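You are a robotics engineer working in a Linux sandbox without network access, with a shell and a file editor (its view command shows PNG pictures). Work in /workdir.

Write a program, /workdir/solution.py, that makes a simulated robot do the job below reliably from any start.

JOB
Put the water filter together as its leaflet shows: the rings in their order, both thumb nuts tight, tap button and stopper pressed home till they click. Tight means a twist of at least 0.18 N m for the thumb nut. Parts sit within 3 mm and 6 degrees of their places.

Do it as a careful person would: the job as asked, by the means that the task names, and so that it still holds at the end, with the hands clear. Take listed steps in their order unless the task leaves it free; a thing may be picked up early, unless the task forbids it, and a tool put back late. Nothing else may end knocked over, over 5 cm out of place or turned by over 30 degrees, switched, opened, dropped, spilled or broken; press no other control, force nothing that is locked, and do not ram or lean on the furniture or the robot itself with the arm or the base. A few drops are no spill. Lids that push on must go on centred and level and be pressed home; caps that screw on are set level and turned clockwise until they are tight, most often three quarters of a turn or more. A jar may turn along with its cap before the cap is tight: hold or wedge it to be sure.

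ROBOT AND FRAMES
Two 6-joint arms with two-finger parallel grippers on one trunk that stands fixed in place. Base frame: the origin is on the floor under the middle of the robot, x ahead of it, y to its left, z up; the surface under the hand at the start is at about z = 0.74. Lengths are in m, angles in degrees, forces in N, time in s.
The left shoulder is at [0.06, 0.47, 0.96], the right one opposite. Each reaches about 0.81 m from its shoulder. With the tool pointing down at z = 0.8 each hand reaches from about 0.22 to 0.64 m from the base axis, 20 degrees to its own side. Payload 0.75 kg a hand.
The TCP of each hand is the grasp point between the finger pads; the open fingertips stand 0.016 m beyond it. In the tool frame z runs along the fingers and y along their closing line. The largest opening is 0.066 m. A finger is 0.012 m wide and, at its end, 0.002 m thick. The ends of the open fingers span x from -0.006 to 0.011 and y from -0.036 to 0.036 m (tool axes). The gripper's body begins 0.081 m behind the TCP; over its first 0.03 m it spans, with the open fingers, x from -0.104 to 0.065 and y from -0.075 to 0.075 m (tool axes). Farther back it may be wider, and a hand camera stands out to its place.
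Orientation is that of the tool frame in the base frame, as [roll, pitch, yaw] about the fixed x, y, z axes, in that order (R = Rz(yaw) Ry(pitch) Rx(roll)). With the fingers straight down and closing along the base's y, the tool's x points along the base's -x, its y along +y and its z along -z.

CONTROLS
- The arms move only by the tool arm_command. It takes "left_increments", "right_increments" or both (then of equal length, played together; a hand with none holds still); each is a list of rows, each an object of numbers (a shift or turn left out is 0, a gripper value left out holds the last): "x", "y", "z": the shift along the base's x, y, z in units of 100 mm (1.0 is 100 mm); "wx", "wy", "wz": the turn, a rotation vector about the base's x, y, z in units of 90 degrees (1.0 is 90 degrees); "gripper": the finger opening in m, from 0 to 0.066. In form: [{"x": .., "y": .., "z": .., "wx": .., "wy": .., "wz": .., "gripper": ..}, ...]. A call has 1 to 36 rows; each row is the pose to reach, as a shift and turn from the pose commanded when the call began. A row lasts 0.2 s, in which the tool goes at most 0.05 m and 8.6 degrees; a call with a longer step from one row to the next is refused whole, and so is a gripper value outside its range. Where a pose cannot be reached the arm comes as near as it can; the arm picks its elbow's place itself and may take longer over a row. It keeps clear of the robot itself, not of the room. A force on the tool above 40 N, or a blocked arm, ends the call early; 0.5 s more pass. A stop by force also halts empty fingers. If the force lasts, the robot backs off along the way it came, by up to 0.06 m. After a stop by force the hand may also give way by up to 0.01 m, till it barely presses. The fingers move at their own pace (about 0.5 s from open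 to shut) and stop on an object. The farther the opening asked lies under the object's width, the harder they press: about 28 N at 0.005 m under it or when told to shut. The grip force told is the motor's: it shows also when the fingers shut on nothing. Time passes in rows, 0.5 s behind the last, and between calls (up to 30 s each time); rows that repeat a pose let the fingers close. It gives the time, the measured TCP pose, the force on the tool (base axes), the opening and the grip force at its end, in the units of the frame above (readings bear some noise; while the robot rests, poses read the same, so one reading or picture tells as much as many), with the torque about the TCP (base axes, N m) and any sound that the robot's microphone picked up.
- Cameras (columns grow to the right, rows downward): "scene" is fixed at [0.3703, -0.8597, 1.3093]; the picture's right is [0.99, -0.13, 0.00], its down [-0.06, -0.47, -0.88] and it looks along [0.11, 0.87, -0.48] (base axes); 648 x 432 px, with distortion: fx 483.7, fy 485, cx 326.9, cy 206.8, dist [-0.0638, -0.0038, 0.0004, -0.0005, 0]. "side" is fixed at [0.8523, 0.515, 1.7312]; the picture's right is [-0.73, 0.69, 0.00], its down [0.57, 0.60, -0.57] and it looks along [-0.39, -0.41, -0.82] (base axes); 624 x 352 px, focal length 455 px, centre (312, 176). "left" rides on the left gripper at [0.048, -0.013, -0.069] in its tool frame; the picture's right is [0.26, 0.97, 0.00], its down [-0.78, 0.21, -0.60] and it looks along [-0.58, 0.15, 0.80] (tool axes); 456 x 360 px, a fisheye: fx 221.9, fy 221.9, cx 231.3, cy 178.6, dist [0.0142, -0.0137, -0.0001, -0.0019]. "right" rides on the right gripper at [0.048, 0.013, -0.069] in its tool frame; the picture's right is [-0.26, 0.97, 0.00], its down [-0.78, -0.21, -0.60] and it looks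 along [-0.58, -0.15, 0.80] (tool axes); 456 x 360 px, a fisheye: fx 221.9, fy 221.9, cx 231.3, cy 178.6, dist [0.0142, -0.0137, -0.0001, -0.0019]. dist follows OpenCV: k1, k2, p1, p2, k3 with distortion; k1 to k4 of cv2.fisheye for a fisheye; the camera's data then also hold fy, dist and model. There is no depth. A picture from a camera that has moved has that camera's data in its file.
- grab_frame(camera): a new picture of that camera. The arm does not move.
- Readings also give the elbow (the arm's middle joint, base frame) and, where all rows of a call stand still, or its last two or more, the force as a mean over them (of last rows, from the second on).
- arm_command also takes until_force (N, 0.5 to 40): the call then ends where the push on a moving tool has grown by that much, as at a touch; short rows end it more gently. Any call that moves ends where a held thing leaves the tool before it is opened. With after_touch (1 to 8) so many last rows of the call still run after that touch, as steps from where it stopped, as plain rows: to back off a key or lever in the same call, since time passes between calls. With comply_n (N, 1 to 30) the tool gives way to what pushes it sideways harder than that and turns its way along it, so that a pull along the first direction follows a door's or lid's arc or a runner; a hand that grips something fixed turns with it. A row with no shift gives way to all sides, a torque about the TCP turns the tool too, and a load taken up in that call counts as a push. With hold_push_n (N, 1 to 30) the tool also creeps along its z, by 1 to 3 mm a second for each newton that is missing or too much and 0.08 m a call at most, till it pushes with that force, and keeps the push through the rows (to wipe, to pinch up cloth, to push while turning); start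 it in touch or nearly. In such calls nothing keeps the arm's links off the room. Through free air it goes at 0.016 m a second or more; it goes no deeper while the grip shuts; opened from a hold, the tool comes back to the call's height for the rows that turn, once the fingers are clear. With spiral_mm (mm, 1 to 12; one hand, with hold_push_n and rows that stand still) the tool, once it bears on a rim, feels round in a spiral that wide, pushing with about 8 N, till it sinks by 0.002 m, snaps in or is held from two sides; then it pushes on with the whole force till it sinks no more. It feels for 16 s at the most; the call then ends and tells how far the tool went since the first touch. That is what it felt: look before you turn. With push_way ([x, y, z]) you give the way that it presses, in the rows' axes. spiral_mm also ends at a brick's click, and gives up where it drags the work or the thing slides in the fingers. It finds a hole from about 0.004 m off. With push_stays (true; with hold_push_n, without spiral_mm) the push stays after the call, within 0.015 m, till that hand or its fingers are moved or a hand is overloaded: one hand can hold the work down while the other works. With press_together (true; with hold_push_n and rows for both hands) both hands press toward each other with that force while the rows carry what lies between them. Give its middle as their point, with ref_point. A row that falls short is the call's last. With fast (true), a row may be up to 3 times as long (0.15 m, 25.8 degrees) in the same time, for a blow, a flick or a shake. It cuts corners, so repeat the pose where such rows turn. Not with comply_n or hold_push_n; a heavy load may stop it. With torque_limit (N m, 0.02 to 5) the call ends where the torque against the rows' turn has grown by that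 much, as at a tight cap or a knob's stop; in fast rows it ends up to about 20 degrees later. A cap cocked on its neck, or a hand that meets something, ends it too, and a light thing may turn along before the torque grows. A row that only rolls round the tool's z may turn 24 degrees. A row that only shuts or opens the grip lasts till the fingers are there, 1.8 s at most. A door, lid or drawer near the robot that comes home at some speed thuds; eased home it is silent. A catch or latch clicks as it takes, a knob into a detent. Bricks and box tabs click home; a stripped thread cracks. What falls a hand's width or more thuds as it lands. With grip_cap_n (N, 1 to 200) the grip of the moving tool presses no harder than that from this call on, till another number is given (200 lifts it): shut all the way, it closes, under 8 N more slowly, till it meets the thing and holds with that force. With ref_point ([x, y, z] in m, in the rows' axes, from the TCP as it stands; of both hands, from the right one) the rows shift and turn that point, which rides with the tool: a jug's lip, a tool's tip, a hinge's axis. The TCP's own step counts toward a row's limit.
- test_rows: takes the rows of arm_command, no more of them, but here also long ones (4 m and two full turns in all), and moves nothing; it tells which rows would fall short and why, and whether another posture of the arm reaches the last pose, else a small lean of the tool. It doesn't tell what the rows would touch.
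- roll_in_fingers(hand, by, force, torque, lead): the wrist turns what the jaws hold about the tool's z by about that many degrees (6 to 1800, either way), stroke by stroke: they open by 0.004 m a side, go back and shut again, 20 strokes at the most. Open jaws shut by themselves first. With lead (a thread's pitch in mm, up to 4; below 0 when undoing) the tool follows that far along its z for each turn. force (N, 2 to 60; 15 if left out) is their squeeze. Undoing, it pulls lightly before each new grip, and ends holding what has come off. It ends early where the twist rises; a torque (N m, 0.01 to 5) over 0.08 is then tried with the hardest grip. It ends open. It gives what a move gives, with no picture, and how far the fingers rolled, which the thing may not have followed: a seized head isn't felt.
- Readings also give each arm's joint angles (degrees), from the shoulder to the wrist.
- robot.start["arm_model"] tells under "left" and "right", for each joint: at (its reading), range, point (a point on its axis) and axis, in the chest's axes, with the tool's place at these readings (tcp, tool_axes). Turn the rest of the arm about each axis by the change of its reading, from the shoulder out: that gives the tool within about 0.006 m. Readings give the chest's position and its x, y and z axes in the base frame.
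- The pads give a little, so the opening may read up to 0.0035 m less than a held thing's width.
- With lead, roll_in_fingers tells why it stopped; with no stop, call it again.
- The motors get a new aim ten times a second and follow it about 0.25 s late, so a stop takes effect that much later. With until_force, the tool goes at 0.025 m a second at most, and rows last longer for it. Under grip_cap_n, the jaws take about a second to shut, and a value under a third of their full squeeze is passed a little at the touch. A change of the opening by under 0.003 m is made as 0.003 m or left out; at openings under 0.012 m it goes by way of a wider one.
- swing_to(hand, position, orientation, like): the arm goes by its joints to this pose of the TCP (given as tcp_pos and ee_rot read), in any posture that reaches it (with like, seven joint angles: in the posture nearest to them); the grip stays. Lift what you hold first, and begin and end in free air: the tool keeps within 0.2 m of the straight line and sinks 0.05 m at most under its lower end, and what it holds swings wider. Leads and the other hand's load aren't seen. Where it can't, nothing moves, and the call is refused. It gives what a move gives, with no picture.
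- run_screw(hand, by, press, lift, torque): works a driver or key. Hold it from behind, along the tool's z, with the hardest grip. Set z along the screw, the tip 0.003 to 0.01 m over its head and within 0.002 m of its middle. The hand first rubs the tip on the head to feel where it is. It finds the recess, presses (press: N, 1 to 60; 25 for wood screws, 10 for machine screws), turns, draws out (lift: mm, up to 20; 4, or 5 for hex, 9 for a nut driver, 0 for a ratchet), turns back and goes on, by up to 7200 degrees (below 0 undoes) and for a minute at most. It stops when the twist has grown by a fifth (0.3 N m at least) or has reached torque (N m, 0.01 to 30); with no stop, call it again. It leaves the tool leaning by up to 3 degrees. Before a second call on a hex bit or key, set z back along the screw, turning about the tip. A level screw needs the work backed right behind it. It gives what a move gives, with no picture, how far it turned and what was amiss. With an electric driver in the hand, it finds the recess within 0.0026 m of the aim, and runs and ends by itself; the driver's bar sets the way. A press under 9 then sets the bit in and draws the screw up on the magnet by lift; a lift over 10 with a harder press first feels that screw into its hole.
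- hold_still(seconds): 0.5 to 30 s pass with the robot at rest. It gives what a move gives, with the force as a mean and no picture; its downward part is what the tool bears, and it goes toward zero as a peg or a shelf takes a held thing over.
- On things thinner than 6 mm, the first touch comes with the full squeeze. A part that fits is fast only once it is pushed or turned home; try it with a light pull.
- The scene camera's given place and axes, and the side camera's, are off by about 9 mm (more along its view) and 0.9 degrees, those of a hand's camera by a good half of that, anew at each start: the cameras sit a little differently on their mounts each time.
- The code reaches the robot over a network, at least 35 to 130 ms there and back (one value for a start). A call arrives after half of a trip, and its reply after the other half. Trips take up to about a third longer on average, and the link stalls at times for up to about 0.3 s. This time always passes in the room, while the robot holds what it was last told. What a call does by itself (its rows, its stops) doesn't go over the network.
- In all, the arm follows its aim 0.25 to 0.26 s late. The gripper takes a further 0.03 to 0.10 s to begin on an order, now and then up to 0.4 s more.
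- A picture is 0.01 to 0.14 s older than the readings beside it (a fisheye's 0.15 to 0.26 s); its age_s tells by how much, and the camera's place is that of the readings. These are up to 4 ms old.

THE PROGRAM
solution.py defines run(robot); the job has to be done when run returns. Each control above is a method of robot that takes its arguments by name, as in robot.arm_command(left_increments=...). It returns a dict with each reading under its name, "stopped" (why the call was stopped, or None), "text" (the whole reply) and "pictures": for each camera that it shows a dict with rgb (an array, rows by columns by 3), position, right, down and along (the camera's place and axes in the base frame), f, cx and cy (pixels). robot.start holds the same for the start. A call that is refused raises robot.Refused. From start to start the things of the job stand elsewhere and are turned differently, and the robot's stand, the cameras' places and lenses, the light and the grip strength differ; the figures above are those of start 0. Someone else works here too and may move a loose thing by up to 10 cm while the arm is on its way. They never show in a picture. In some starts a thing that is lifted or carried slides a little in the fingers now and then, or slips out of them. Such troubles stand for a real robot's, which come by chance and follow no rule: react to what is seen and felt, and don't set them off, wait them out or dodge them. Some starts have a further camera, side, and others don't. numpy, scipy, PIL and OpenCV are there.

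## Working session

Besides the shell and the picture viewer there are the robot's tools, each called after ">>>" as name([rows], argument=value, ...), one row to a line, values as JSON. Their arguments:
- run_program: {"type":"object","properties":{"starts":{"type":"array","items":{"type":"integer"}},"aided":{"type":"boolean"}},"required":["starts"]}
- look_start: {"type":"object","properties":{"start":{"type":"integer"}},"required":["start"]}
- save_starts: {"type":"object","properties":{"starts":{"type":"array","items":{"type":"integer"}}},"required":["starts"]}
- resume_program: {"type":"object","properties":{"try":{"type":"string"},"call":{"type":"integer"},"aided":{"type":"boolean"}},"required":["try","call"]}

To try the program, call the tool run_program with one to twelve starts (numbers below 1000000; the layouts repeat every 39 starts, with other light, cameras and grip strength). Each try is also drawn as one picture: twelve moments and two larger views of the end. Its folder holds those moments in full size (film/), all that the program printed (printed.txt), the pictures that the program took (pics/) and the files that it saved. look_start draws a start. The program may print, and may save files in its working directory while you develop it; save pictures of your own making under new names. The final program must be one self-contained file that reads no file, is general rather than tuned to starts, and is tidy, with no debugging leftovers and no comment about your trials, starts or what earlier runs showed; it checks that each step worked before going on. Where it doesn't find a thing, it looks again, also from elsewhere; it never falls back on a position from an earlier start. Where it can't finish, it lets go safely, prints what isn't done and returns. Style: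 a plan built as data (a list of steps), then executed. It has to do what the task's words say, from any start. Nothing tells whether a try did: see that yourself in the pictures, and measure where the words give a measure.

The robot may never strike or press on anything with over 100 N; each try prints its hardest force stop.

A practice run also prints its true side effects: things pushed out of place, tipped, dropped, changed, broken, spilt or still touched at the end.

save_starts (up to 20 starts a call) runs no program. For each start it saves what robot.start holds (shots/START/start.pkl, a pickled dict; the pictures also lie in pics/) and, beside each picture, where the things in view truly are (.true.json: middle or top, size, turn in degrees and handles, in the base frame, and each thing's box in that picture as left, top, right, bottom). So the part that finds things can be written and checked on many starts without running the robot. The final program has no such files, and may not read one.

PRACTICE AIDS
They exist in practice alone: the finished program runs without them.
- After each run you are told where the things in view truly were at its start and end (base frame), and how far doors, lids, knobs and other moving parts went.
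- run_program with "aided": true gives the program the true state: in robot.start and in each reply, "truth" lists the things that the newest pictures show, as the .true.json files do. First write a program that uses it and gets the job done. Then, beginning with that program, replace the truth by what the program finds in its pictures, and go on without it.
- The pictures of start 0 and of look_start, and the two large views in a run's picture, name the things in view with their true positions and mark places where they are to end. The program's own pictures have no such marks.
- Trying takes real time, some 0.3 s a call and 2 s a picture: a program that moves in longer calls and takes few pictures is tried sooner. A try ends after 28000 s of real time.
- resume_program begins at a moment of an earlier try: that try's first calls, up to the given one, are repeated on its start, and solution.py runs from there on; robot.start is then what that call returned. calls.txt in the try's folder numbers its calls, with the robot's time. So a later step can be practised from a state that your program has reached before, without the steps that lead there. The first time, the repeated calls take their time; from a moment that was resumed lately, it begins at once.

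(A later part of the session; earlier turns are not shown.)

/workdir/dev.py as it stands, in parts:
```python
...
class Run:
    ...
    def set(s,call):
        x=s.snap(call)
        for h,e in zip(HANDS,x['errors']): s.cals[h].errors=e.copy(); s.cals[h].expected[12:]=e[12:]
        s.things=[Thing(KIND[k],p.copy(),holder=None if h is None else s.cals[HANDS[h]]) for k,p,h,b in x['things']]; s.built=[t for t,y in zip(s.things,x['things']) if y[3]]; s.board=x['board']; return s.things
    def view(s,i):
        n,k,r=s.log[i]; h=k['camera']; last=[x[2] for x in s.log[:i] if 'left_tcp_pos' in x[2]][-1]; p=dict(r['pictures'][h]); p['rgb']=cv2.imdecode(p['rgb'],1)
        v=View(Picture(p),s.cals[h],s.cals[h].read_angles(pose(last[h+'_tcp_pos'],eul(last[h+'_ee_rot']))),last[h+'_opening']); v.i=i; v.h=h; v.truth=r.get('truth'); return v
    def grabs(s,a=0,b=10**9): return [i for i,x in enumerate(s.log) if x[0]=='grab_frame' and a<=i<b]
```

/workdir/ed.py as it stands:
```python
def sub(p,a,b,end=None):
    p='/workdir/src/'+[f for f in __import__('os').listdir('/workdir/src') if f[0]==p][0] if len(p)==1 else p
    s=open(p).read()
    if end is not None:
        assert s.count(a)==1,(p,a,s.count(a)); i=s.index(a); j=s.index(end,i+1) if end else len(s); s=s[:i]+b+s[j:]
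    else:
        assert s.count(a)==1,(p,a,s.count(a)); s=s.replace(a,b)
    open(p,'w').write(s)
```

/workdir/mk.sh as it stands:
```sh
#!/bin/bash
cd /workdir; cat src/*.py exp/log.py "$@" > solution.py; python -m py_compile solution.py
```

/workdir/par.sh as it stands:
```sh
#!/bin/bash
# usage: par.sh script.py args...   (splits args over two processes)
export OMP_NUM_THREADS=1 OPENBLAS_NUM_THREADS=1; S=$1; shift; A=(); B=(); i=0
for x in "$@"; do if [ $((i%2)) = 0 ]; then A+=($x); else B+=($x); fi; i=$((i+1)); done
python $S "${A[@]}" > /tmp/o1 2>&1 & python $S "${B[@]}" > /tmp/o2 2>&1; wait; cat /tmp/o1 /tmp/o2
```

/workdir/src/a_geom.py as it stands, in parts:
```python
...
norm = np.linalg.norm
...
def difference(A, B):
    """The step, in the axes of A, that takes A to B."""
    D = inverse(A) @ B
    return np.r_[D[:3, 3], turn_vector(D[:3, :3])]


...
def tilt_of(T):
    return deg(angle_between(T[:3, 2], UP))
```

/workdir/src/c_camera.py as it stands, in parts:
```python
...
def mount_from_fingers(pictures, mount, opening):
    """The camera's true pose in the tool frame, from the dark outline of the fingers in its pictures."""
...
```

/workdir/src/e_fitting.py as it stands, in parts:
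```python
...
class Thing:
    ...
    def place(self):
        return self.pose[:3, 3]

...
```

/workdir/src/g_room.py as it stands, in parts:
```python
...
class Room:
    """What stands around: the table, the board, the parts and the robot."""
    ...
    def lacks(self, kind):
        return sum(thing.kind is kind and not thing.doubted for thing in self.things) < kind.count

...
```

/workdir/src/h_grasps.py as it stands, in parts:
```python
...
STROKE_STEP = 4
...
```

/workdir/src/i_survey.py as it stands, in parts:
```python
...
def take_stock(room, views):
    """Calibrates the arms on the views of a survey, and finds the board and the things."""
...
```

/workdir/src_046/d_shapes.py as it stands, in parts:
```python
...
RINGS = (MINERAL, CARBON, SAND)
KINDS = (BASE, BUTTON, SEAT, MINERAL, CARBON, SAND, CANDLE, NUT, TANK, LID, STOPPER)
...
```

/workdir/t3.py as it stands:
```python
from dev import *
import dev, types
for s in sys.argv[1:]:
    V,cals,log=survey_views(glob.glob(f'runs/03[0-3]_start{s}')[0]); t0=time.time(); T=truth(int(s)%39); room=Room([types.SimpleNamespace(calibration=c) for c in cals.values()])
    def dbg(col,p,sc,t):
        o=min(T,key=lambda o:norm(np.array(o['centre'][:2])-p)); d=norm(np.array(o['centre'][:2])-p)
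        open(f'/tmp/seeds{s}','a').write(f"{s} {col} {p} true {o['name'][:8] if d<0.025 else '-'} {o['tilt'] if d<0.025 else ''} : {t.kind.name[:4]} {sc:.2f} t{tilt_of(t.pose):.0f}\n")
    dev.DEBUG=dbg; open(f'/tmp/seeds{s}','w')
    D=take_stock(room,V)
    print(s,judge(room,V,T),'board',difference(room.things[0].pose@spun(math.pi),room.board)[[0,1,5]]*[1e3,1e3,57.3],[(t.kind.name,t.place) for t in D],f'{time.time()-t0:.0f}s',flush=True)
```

```bash
cd /workdir && python - <<'E'
from ed import sub
sub('l','* STROKE_STEP < 100)','* STROKE_STEP < 90)')
E
timeout 570 ./par.sh t3.py $(seq 0 13) | cut -c1-220
```

```text
Traceback (most recent call last):
  File "/workdir/t3.py", line 4, in <module>
    V,cals,log=survey_views(glob.glob(f'runs/03[0-3]_start{s}')[0]); t0=time.time(); T=truth(int(s)%39); room=Room([types.SimpleNamespace(calibration=c) for c in cals.values()])
               ~~~~~~~~~~~~^^^^^^^^^^^^^^^^^^^^^^^^^^^^^^^^^^^^^^^^
  File "/workdir/dev.py", line 36, in survey_views
    vs=[v for v in V if v.h==h]; M=mount_from_fingers([v.picture for v in vs],c.read_mount,vs[0].opening)
                                                                                           ~~^^^
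IndexError: list index out of range
1 G[0.  0.  0.3][-0.2  0.3 -0.2] worst 1.3 | base [-0.2 -0.4 -0.6  0.5] | btn[0.63 0.1  0.76] 0 a0.77 board [-41.9   -1.33   0.05] [] 31s
Traceback (most recent call last):
  File "/workdir/t3.py", line 4, in <module>
    V,cals,log=survey_views(glob.glob(f'runs/03[0-3]_start{s}')[0]); t0=time.time(); T=truth(int(s)%39); room=Room([types.SimpleNamespace(calibration=c) for c in cals.values()])
                            ~~~~~~~~~~~~~~~~~~~~~~~~~~~~~~~~~~~^^^
IndexError: list index out of range
```

```bash
cd /workdir && ls -d runs/* | awk -F'[/_]' '{print $2}' | uniq -c | tr '\n' ' '; ls runs/03[0-3]* -d | tr '\n' ' '; df -h . | tail -1; cat q12.py; grep -n "def truth" -A6 lib_dev.py
```

```text
      1 003       1 004       3 005       1 006       1 007       1 008       1 009       1 010       1 011       1 012       1 013       1 014       1 015       1 016       1 017       4 018       1 019       1 020       1 021       1 022       1 023       1 024       1 025       1 026       1 027       1 028       1 029      12 030      12 031       1 032       1 033       2 034       1 035       1 036       2 037       6 038       4 039      12 040       1 041       1 042      12 043      12 044       4 045      12 046 runs/030_start10 runs/030_start11 runs/030_start13 runs/030_start17 runs/030_start20 runs/030_start22 runs/030_start24 runs/030_start26 runs/030_start28 runs/030_start32 runs/030_start35 runs/030_start6 runs/031_start1 runs/031_start12 runs/031_start2 runs/031_start23 runs/031_start25 runs/031_start29 runs/031_start30 runs/031_start31 runs/031_start37 runs/031_start5 runs/031_start7 runs/031_start9 runs/032_start0 runs/033_start13 /dev/vda        252G   12G   70G  15% /
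from dev import *
out=[]
for d in sys.argv[2:]:
    R=Run(d); c=[s['call'] for s in R.snaps if s['name']=='prepare']; T=R.set(c[0]); bad=d.endswith('046_start233')
    if bad:
        for t in T:
            if t.kind is MINERAL and t.place[1]>0.19: t.kind=CARBON
        T[:]=[t for t in T if t.place[0]>0.2]; T.append(Thing(MINERAL,pose([0.5785,0.1365,0.761])))
    V=[R.view(i) for i in R.grabs(1,c[0])[:24]]
    for t in T:
        if t.kind in RINGS:
            O=[o for o in T if o is not t]; out.append((d,'far',t.kind.name,*ring_colour(best_views(V,t.place,O,6),t,O)))
    for s in R.snaps:
        if s['name']=='pick' and s['thing'] and KIND[s['thing'][0][0]] in RINGS:
            T2=R.set(s['call']); t=min(T2,key=lambda t:norm(t.place-s['thing'][0][1][:3,3]))
            if bad and t.kind is MINERAL and t.place[1]>0.19: t.kind=CARBON
            out.append((d,'close',t.kind.name,*ring_colour([R.view(i) for i in R.grabs(s['call']-8,s['call'])[-2:]],t,[o for o in T2 if o is not t])))
    del R
pickle.dump(out,open(sys.argv[1],'wb'))
4:def truth(s):
5-    out=[]
6-    for c in ['side','scene','left','right']:
7-        try: t=json.load(open(f'/workdir/shots/{s}/pics/000_{c}.true.json'))['things']
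8-        except: continue
9-        for o in t:
10-            if not any(o['name']==p['name'] and o.get('centre')==p.get('centre') for p in out): out.append(o)
```

```bash
cd /workdir && cat > t11.py <<'E'
from dev import *
import types
for d in sys.argv[1:]:
    R=Run(d); c=[s['call'] for s in R.snaps if s['name'] in('prepare','draw_base_near')][0]; T=list(R.set(c)); t0=time.time()
    for cal in R.cals.values(): cal.errors=np.zeros(18); cal.expected=np.zeros(18)
    V=[R.view(i) for i in R.grabs(1,c)[:24]]; cals=R.cals
    for h,cal in cals.items():
        vs=[v for v in V if v.h==h]; M=mount_from_fingers([v.picture for v in vs],cal.read_mount,vs[-1].opening)
        cal.expected[12:]=cal.errors[12:]=difference(cal.read_mount,M)
    room=Room([types.SimpleNamespace(calibration=cal) for cal in cals.values()]); del R
    D=take_stock(room,V); out=[]
    for t in room.things:
        o=min(T,key=lambda o:norm(o.place-t.place)); e=norm(o.place-t.place)*1e3
        if o.kind is not t.kind or e>4: out.append(f'{t.kind.name}{t.place.round(3)} vs {o.kind.name} e{e:.0f}')
    out+=[f'LACKS {k.name}' for k in KINDS if room.lacks(k)]
    print(d[5:],out,[(t.kind.name,t.place.round(2).tolist()) for t in D],f'{time.time()-t0:.0f}s',flush=True)
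E
timeout 575 ./par.sh t11.py runs/046_* runs/044_* | cut -c1-260
```

```text
046_start196 [] [] 32s
046_start201 [] [] 35s
046_start207 [] [] 36s
046_start221 [] [] 34s
046_start228 [] [] 39s
046_start231 [] [] 32s
044_start113 [] [] 40s
044_start54 [] [] 40s
044_start57 [] [] 35s
044_start60 [] [] 38s
044_start70 [] [] 36s
044_start79 [] [] 38s
046_start200 [] [] 33s
046_start206 [] [] 35s
046_start219 [] [] 31s
046_start224 [] [] 33s
046_start229 [] [] 34s
046_start233 ['carbon ring[0.59 0.2  0.76] vs mineral ring e0', 'mineral ring[0.58 0.14 0.76] vs mineral ring e68'] [] 34s
044_start53 [] [] 39s
044_start55 [] [] 38s
044_start58 ['LACKS tap button'] [('tap button', [0.56, 0.3, 0.75])] 41s
044_start66 [] [] 33s
044_start71 [] [] 36s
044_start88 [] [] 38s
```

```bash
cd /workdir && timeout 575 ./par.sh t11.py runs/040_* runs/043_* | cut -c1-260
```

```text
040_start12 [] [] 37s
040_start2 [] [] 33s
040_start26 [] [] 32s
040_start29 [] [] 35s
040_start5 [] [] 36s
040_start7 [] [] 33s
043_start40 [] [] 34s
043_start47 [] [] 34s
043_start50 [] [] 38s
043_start61 [] [] 32s
043_start64 [] [] 36s
043_start74 [] [] 41s
040_start13 [] [] 35s
040_start24 [] [] 34s
040_start28 [] [] 40s
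040_start3 [] [] 35s
040_start6 [] [] 37s
040_start9 [] [] 36s
043_start43 ['LACKS sand ring'] [('sand ring', [0.28, -0.27, 0.76]), ('sand ring', [0.67, -0.07, 0.76]), ('sand ring', [0.66, -0.22, 0.77]), ('sand ring', [0.7, -0.05, 0.76]), ('sand ring', [0.6, 0.38, 0.75]), ('sand ring', [0.42, -0.37, 0.78]), ('sand ring', 
043_start49 [] [] 36s
043_start56 [] [] 39s
043_start62 [] [] 36s
043_start69 [] [] 39s
043_start76 [] [] 33s
```

```bash
cd /workdir && cat src/a_geom.py src/b_kinematics.py src/c_camera.py
```

```text
import math
from collections import Counter
from dataclasses import dataclass, field, replace
from itertools import product

import cv2
import numpy as np
from scipy.linalg import block_diag
from scipy.ndimage import map_coordinates, maximum_filter
from scipy.optimize import minimize
from scipy.signal import fftconvolve
from scipy.sparse.csgraph import dijkstra
from scipy.spatial import ConvexHull, cKDTree
from scipy.spatial.transform import Rotation

# ---------------------------------------------------------------- geometry

UP = np.array([0.0, 0.0, 1.0])
CORNERS = 0.012 * np.array([[1, 0, 0], [-1, 0, 0], [0, 1, 0], [0, -1, 0]])
HANDS = ("left", "right")
rad, deg = math.radians, math.degrees
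norm = np.linalg.norm


def unit(v):
    return np.asarray(v, float) / max(norm(v), 1e-12)


def turn(vector):
    """Rotation matrix of a rotation vector."""
    return cv2.Rodrigues(np.asarray(vector, float))[0]


def turn_vector(matrix):
    return Rotation.from_matrix(matrix).as_rotvec()


def turn_onto(a, b):
    """The smallest rotation that takes direction a to direction b."""
    axis = np.cross(a, b)
    if norm(axis) < 1e-9:
        axis = np.cross(a, [1.0, 0.0, 0.0] if abs(a[0]) < 0.9 else [0.0, 1.0, 0.0])
    return turn(unit(axis) * angle_between(a, b))


def angle_between(a, b):
    return math.atan2(norm(np.cross(a, b)), float(np.dot(a, b)))


def skew(v):
    return np.array([[0.0, -v[2], v[1]], [v[2], 0.0, -v[0]], [-v[1], v[0], 0.0]])


def pose(position=(0.0, 0.0, 0.0), rotation=None):
    T = np.eye(4)
    T[:3, 3] = position
    if rotation is not None:
        T[:3, :3] = rotation
    return T


def inverse(T):
    return pose(-T[:3, :3].T @ T[:3, 3], T[:3, :3].T)


def carry(T, points):
    """Points given in frame T, expressed in the outer frame; for many frames, one set of points for each."""
    return np.asarray(points, float) @ np.swapaxes(T[..., :3, :3], -1, -2) + (T[:3, 3] if T.ndim == 2 else T[:, None, :3, 3])


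def shifted(T, shift):
    T = T.copy()
    T[..., :3, 3] += shift
    return T


def spun(angle):
    return pose(rotation=turn(angle * UP))


def nudged(T, step):
    """T moved by a small shift and turn, both given in its own axes."""
    return T @ pose(step[:3], turn(step[3:]))


def difference(A, B):
    """The step, in the axes of A, that takes A to B."""
    D = inverse(A) @ B
    return np.r_[D[:3, 3], turn_vector(D[:3, :3])]


def adjoint(T):
    """Maps a step in the axes of T to the same motion as a step in the outer frame."""
    A = np.zeros((6, 6))
    A[:3, :3] = A[3:, 3:] = T[:3, :3]
    A[:3, 3:] = skew(T[:3, 3]) @ T[:3, :3]
    return A


def turned_about(T, point, vector):
    R = turn(vector)
    return pose(point + R @ (T[:3, 3] - point), R @ T[:3, :3])


def slanted(tilt, heading):
    return turn(heading * UP) @ turn([0, rad(tilt), 0]) @ UP


def tilt_of(T):
    return deg(angle_between(T[:3, 2], UP))


# ---------------------------------------------------------------- arm kinematics

UPPER_ARM = np.array([0.0596, 0.0, 0.3])
FOREARM, WRIST_TO_TCP = 0.3, 0.1997
LINKS = np.array([[0, 0, 0], [0, 0, 0], UPPER_ARM, [0, 0, 0], [0, 0, FOREARM], [0, 0, 0]], float)
JOINT_AXES = (2, 1, 1, 2, 1, 2)
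LEEWAY = rad(7)


def joint_frames(angles):
    """The frames after each joint and that of the tool, from the shoulder; for one posture or many."""
    angles = np.asarray(angles, float)
    frames, T = [], np.eye(4)
    for joint, axis in enumerate(JOINT_AXES):
        a, b = (axis + 1) % 3, (axis + 2) % 3
        step = np.tile(pose(LINKS[joint]), angles.shape[:-1] + (1, 1))
        step[..., a, a] = step[..., b, b] = np.cos(angles[..., joint])
        step[..., b, a] = np.sin(angles[..., joint])
        step[..., a, b] = -step[..., b, a]
        T = T @ step
        frames.append(T)
    return frames + [T @ pose(WRIST_TO_TCP * UP)]


def jacobian(angles):
    """Shift and turn of the tool, in the shoulder's axes, for each joint's turn."""
    *frames, tool = joint_frames(angles)
    axes = np.array([T[:3, axis] for T, axis in zip(frames, JOINT_AXES)])
    origins = np.array([T[:3, 3] for T in frames])
    return np.hstack([np.cross(axes, tool[:3, 3] - origins), axes]).T


def joint_angles(T):
    """The posture (elbow up, wrist bent forward) for tool poses from the shoulder; NaN beyond reach."""
    wrist = T[..., :3, 3] - WRIST_TO_TCP * T[..., :3, 2]
    upper, crank = norm(UPPER_ARM), math.atan2(UPPER_ARM[0], UPPER_ARM[2])
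    bend = ((wrist ** 2).sum(-1) - upper ** 2 - FOREARM ** 2) / (2 * upper * FOREARM)
    bend = np.arccos(np.where(abs(bend) < 1.01, bend.clip(-1, 1), np.nan))
    lean = (np.arctan2(np.hypot(wrist[..., 0], wrist[..., 1]), wrist[..., 2])
            - np.arctan2(FOREARM * np.sin(bend), upper + FOREARM * np.cos(bend)))
    arm = [np.arctan2(wrist[..., 1], wrist[..., 0]), lean - crank, bend + crank]
    forearm = joint_frames(np.stack(arm + [np.zeros_like(bend)] * 3, -1))[2]
    M = np.swapaxes(forearm[..., :3, :3], -1, -2) @ T[..., :3, :3]
    return np.stack(arm + [np.arctan2(M[..., 1, 2], M[..., 0, 2]), np.arccos(np.clip(M[..., 2, 2], -1, 1)),
                           np.arctan2(M[..., 2, 1], -M[..., 2, 0])], -1)


def comfort(angles):
    """How far postures stay from the joints' ends, a stretched elbow and a straight wrist; below 0 they are barred."""
    low, high = np.radians([[-120, -95, 21, -150, 14, -168], [120, 69.5, 168, 150, 122, 168]])
    return np.nan_to_num(np.minimum(angles - low, high - angles).min(-1), nan=-1.0)


class Calibration:
    """How an arm truly stands for its readings: joint offsets, then shoulder and camera mount errors."""

    def __init__(self, shoulder, mount):
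        self.shoulder, self.read_mount = pose(shoulder), mount
        self.errors, self.expected = np.zeros(18), np.zeros(18)
        self.spread = np.repeat([0.015, 0.05, 0.003, 0.007, 4e-4, 0.002], 3)

    def root(self):
        return nudged(self.shoulder, self.errors[6:12])

    def mount(self):
        return nudged(self.read_mount, self.errors[12:])

    def frames(self, angles):
        root = self.root()
        return [root @ T for T in joint_frames(angles + self.errors[:6])]

    def tool(self, angles):
        return self.frames(angles)[-1]

    def angles(self, tool):
        return joint_angles(inverse(self.root()) @ tool) - self.errors[:6]

    def read_tool(self, angles):
        return self.shoulder @ joint_frames(angles)[-1]

    def read_angles(self, tool):
        return joint_angles(inverse(self.shoulder) @ tool)

    def camera_slopes(self, angles):
        """Derivative of the camera's pose, as a step in its own axes, by the errors."""
        true = angles + self.errors[:6]
        tool, mount = joint_frames(true)[-1], self.mount()
        joints = adjoint(inverse(mount)) @ np.kron(np.eye(2), tool[:3, :3].T) @ jacobian(true)
        return np.hstack([joints, adjoint(inverse(tool @ mount)), np.eye(6)])


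# ---------------------------------------------------------------- cameras

PINCH = np.array([0.003, 0.0, 0.011])
# A finger in the tool frame, y counted outward from its pad: three outline edges, and two convex blocks.
FINGER_EDGES = 1e-3 * np.array([[[8.3, 2.9, 13.5], [13.8, 15.0, -14.6]],
                                [[5.3, 0.1, 15.9], [-0.1, 0.0, 15.6]],
                                [[-2.7, 0.2, 13.3], [-23.2, 6.1, -42.2]]])
FINGER_BLOCKS = [1e-3 * np.array(corners) for corners in (
    [[7.4, 0, 16], [-1.9, 0, 15.6], [7.8, 1.9, 16], [-1.9, 1.9, 15.6], [-28.2, 7.6, -57], [-28.2, 27, -42],
     [19.7, 27, -42], [21.5, 8, -57], [-28.2, 8, -80], [-28.2, 27, -80], [21, 27, -80], [21, 8, -80]],
    [[x, y, z] for y in (6, 27) for x, z in ((15, -38), (25, -45), (29, -52), (28, -60), (21, -68), (10, -60))])]
FINGER_PLANES = [np.unique(ConvexHull(corners).equations.round(6), axis=0) for corners in FINGER_BLOCKS]

COLOURS = {
    "blue": lambda r, g, b: ((b - r) / b - 0.05) / 0.2,
    "red": lambda r, g, b: np.minimum(((r - g) / r - 0.04 - 0.0022 * (245 - r).clip(0, 100)) / 0.1, ((b - g) / r + 0.12) / 0.08),
    "yellow": lambda r, g, b: ((g - b - 1.2 * (r - g).clip(0)) / g - 0.15) / 0.15,
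    "black": lambda r, g, b: np.minimum((165 - r) / 50, (0.37 - abs(r - b) / r) / 0.1),
    "white": lambda r, g, b: np.minimum((b - 80) / 40, (0.3 - abs(r - b) / r) / 0.15),
}
TINTS = ("blue", "red", "yellow", "black")


class Picture:
    """One picture with its lens. Points are in the camera's own frame."""

    def __init__(self, data):
        self.rgb = np.asarray(data["rgb"], np.uint8)
        self.height, self.width = self.rgb.shape[:2]
        self.focal = np.array([data["f"], data.get("fy", data["f"])], float)
        self.centre = np.array([data["cx"], data["cy"]], float)
        self.fisheye = data.get("model") == "fisheye"
        self.dist = np.asarray(data.get("dist", np.zeros(5)), float)
        axes = np.column_stack([data["right"], data["down"], data["along"]])
        self.read_pose = pose(data["position"], Rotation.from_matrix(axes).as_matrix())
        self.smooth = cv2.GaussianBlur(self.rgb.astype(np.float32), (0, 0), 0.7)
        self.likenesses = {}

    def project(self, P):
        P = np.asarray(P, float)
        k = self.dist
        if self.fisheye:
            r = np.hypot(P[..., 0], P[..., 1]) + 1e-12
            a = np.minimum(np.arctan2(r, P[..., 2]), 1.35)
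            s = a * a
            xy = P[..., :2] * (a * (1 + s * (k[0] + s * (k[1] + s * (k[2] + s * k[3])))) / r)[..., None]
        else:
            x, y = np.moveaxis(np.clip(P[..., :2] / np.maximum(P[..., 2:], 1e-6), -1.1, 1.1), -1, 0)
            s = x * x + y * y
            gain = 1 + s * (k[0] + s * (k[1] + s * k[4]))
            xy = np.stack([x * gain + 2 * k[2] * x * y + k[3] * (s + 2 * x * x),
                           y * gain + k[2] * (s + 2 * y * y) + 2 * k[3] * x * y], -1)
        return xy * self.focal + self.centre

    def rays(self, pixels):
        pixels = np.asarray(pixels, float).reshape(-1, 1, 2)
        K = np.array([[self.focal[0], 0, self.centre[0]], [0, self.focal[1], self.centre[1]], [0, 0, 1]])
        undistort = cv2.fisheye.undistortPoints if self.fisheye else cv2.undistortPoints
        xy = undistort(pixels, K, self.dist).reshape(-1, 2)
        rays = np.column_stack([xy, np.ones(len(xy))])
        return rays / norm(rays, axis=1, keepdims=True)

    def slopes(self, P):
        """Derivative of the pixel by the point, as an array [point, pixel axis, space axis]."""
        steps = 1e-5 * np.eye(3)[:, None]
        return np.moveaxis(self.project(P + steps) - self.project(P), 0, -1) / 1e-5

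    def contains(self, pixels, margin=3):
        inside = np.all((pixels > margin) & (pixels < [self.width - margin, self.height - margin]), axis=-1)
        return inside & ((not self.fisheye) | (norm(pixels - self.centre, axis=-1) < 1.06 * self.focal[0] - margin))

    def sample(self, pixels, image=None):
        image = self.smooth if image is None else image
        return cv2.remap(image, pixels.astype(np.float32), None, cv2.INTER_LINEAR, borderMode=cv2.BORDER_REPLICATE)

    def likeness(self, colour):
        """For each pixel, from 0 to 1, how much it looks like a part of this colour."""
        if colour not in self.likenesses:
            self.likenesses[colour] = COLOURS[colour](*np.moveaxis(self.smooth + 8, -1, 0)).clip(0, 1).astype(np.float32)
        return self.likenesses[colour]


def behind_fingers(eye, points, opening, margin=0.001):
    """Which points (tool frame) a finger hides from the eye."""
    hidden = np.zeros(len(points), bool)
    for side in (1, -1):
        start, end = (p * [1, side, 1] - [0, opening / 2, 0] for p in (eye, points))
        for planes in FINGER_PLANES:
            outside = planes[:, :3] @ start + planes[:, 3] - margin
            rate = (end - start) @ planes[:, :3].T + 1e-12
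            crossing = -outside / rate
            enter = np.where(rate < 0, crossing, 0).max(1)
            hidden |= enter < np.where(rate > 0, crossing, 1).min(1).clip(max=1)
    return hidden


def finger_outline(picture, mount, opening):
    """Points along the fingers' outline in the tool frame, and the outward normals of their pixels."""
    points, normals = [], []
    for side in (1, -1):
        for (start, end), count, sense in zip(FINGER_EDGES, (14, 7, 21), (1, -1, -1)):
            line = (np.linspace(start, end, count) + [0, opening / 2, 0]) * [1, side, 1]
            tangent = np.gradient(picture.project(carry(inverse(mount), line)), axis=0)
            points.append(line)
            normals.append(tangent[:, ::-1] * [1, -1] * side * sense / norm(tangent, axis=1, keepdims=True))
    return np.vstack(points), np.vstack(normals)


def mount_from_fingers(pictures, mount, opening):
    """The camera's true pose in the tool frame, from the dark outline of the fingers in its pictures."""
    picture, given = pictures[0], mount
    shade = np.mean([np.log(each.smooth[..., 0] + 15) for each in pictures], axis=0)
    points, normals = finger_outline(picture, mount, opening)
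    across = normals * picture.focal / norm(points - mount[:3, 3], axis=1, keepdims=True)
    for step, count in ((0.002, 9), (0.001, 5), (0.0005, 4)):
        shifts = step * (np.indices((2 * count + 1,) * 3).reshape(3, -1).T - count)
        pixels = picture.project((points - mount[:3, 3] - shifts[:, None]) @ mount[:3, :3])
        rise = picture.sample(pixels + step * across, shade) - picture.sample(pixels - step * across, shade)
        near_tips = rise.clip(0, 0.7).reshape(len(shifts), 2, 6, 7)[:, :, :4].mean(3)
        mount = shifted(mount, shifts[np.log(near_tips + 0.03).sum((1, 2)).argmax()])
    shade = np.mean([each.smooth[..., 0] for each in pictures], axis=0)
    along = np.arange(-2.5, 2.6, 0.25)
    stiffness = np.diag([0.0] * 3 + [0.007 ** -2] * 3)
    for _ in range(5):
        P = carry(inverse(mount), points)
        rise = np.diff(picture.sample(picture.project(P)[:, None] + normals[:, None] * along[:, None], shade)).clip(0)
        peak = (rise - 0.6 * rise.max(1, keepdims=True)).clip(0) + 1e-9
        offset = peak @ (along[1:] - 0.125) / peak.sum(1)
        weight = (rise.max(1) / 3).clip(0, 1) / (1 + (offset / 0.7) ** 2)
        push = np.einsum("ni,nij->nj", normals, picture.slopes(P))
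        J = -np.hstack([push, np.cross(P, push)])
        mount = nudged(mount, np.linalg.solve((J.T * weight) @ J + stiffness,
                                              J.T @ (weight * offset) + stiffness @ difference(mount, given)))
    return mount
```

```bash
cd /workdir && head -12 runs/043_start43/out.txt | cut -c1-200; python - <<'E'
from dev import *
R=Run('runs/043_start43'); c=[s['call'] for s in R.snaps if s['name']=='prepare'][0]; T=R.set(c)
for t in T:
    if t.kind in RINGS: print(t.kind.name,t.place,tilt_of(t.pose))
E
```

```text
survey [1 0s] 
  rec 0.8026 sand ring[277.5, -274.3, 761.0]t0
  =inspect sand ring[277.5, -274.3, 761.0]t0 from sand ring[279.2, -273.7, 761.0]t0 true[-0.5, -2.7, -0.0]t0 
  search [73 189s] base tap button rubber seat mineral ring carbon ring sand ring ceramic candle thumb nut upper tank tank lid filler stopper
prepare [73 189s] 
fit [73 189s] fit the tap button 0
  search [73 189s] 
  rec 0.604 tap button[327.9, -0.2, 760.8]t0
  =inspect tap button[327.9, -0.2, 760.8]t0 from tap button[327.9, -0.4, 760.6]t0  
  =plan_move right lean12 c0.4 ->FINAL  
  pick [78 226s] tap button[327.9, -0.2, 760.8]t0 right lean12 c0.4 ->FINAL
    =close_in 1.038e-05 aside[-0.4 -0.9] 
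sand ring [0.24 0.42 0.76] 29.593665007806898
carbon ring [0.24 0.2  0.76] 0.00023149023232226526
mineral ring [0.34 0.33 0.76] 6.995615825860775e-05
carbon ring [ 0.21 -0.05  0.76] 26.09084984556796
mineral ring [ 0.33 -0.16  0.76] 8.99367971771489e-05
sand ring [ 0.28 -0.27  0.76] 0.0002945963754672019
```

```bash
cd /workdir && ./mk.sh && python -m pyflakes solution.py 2>/dev/null | head; cp -r src src_047
```

```text
(no output)
```

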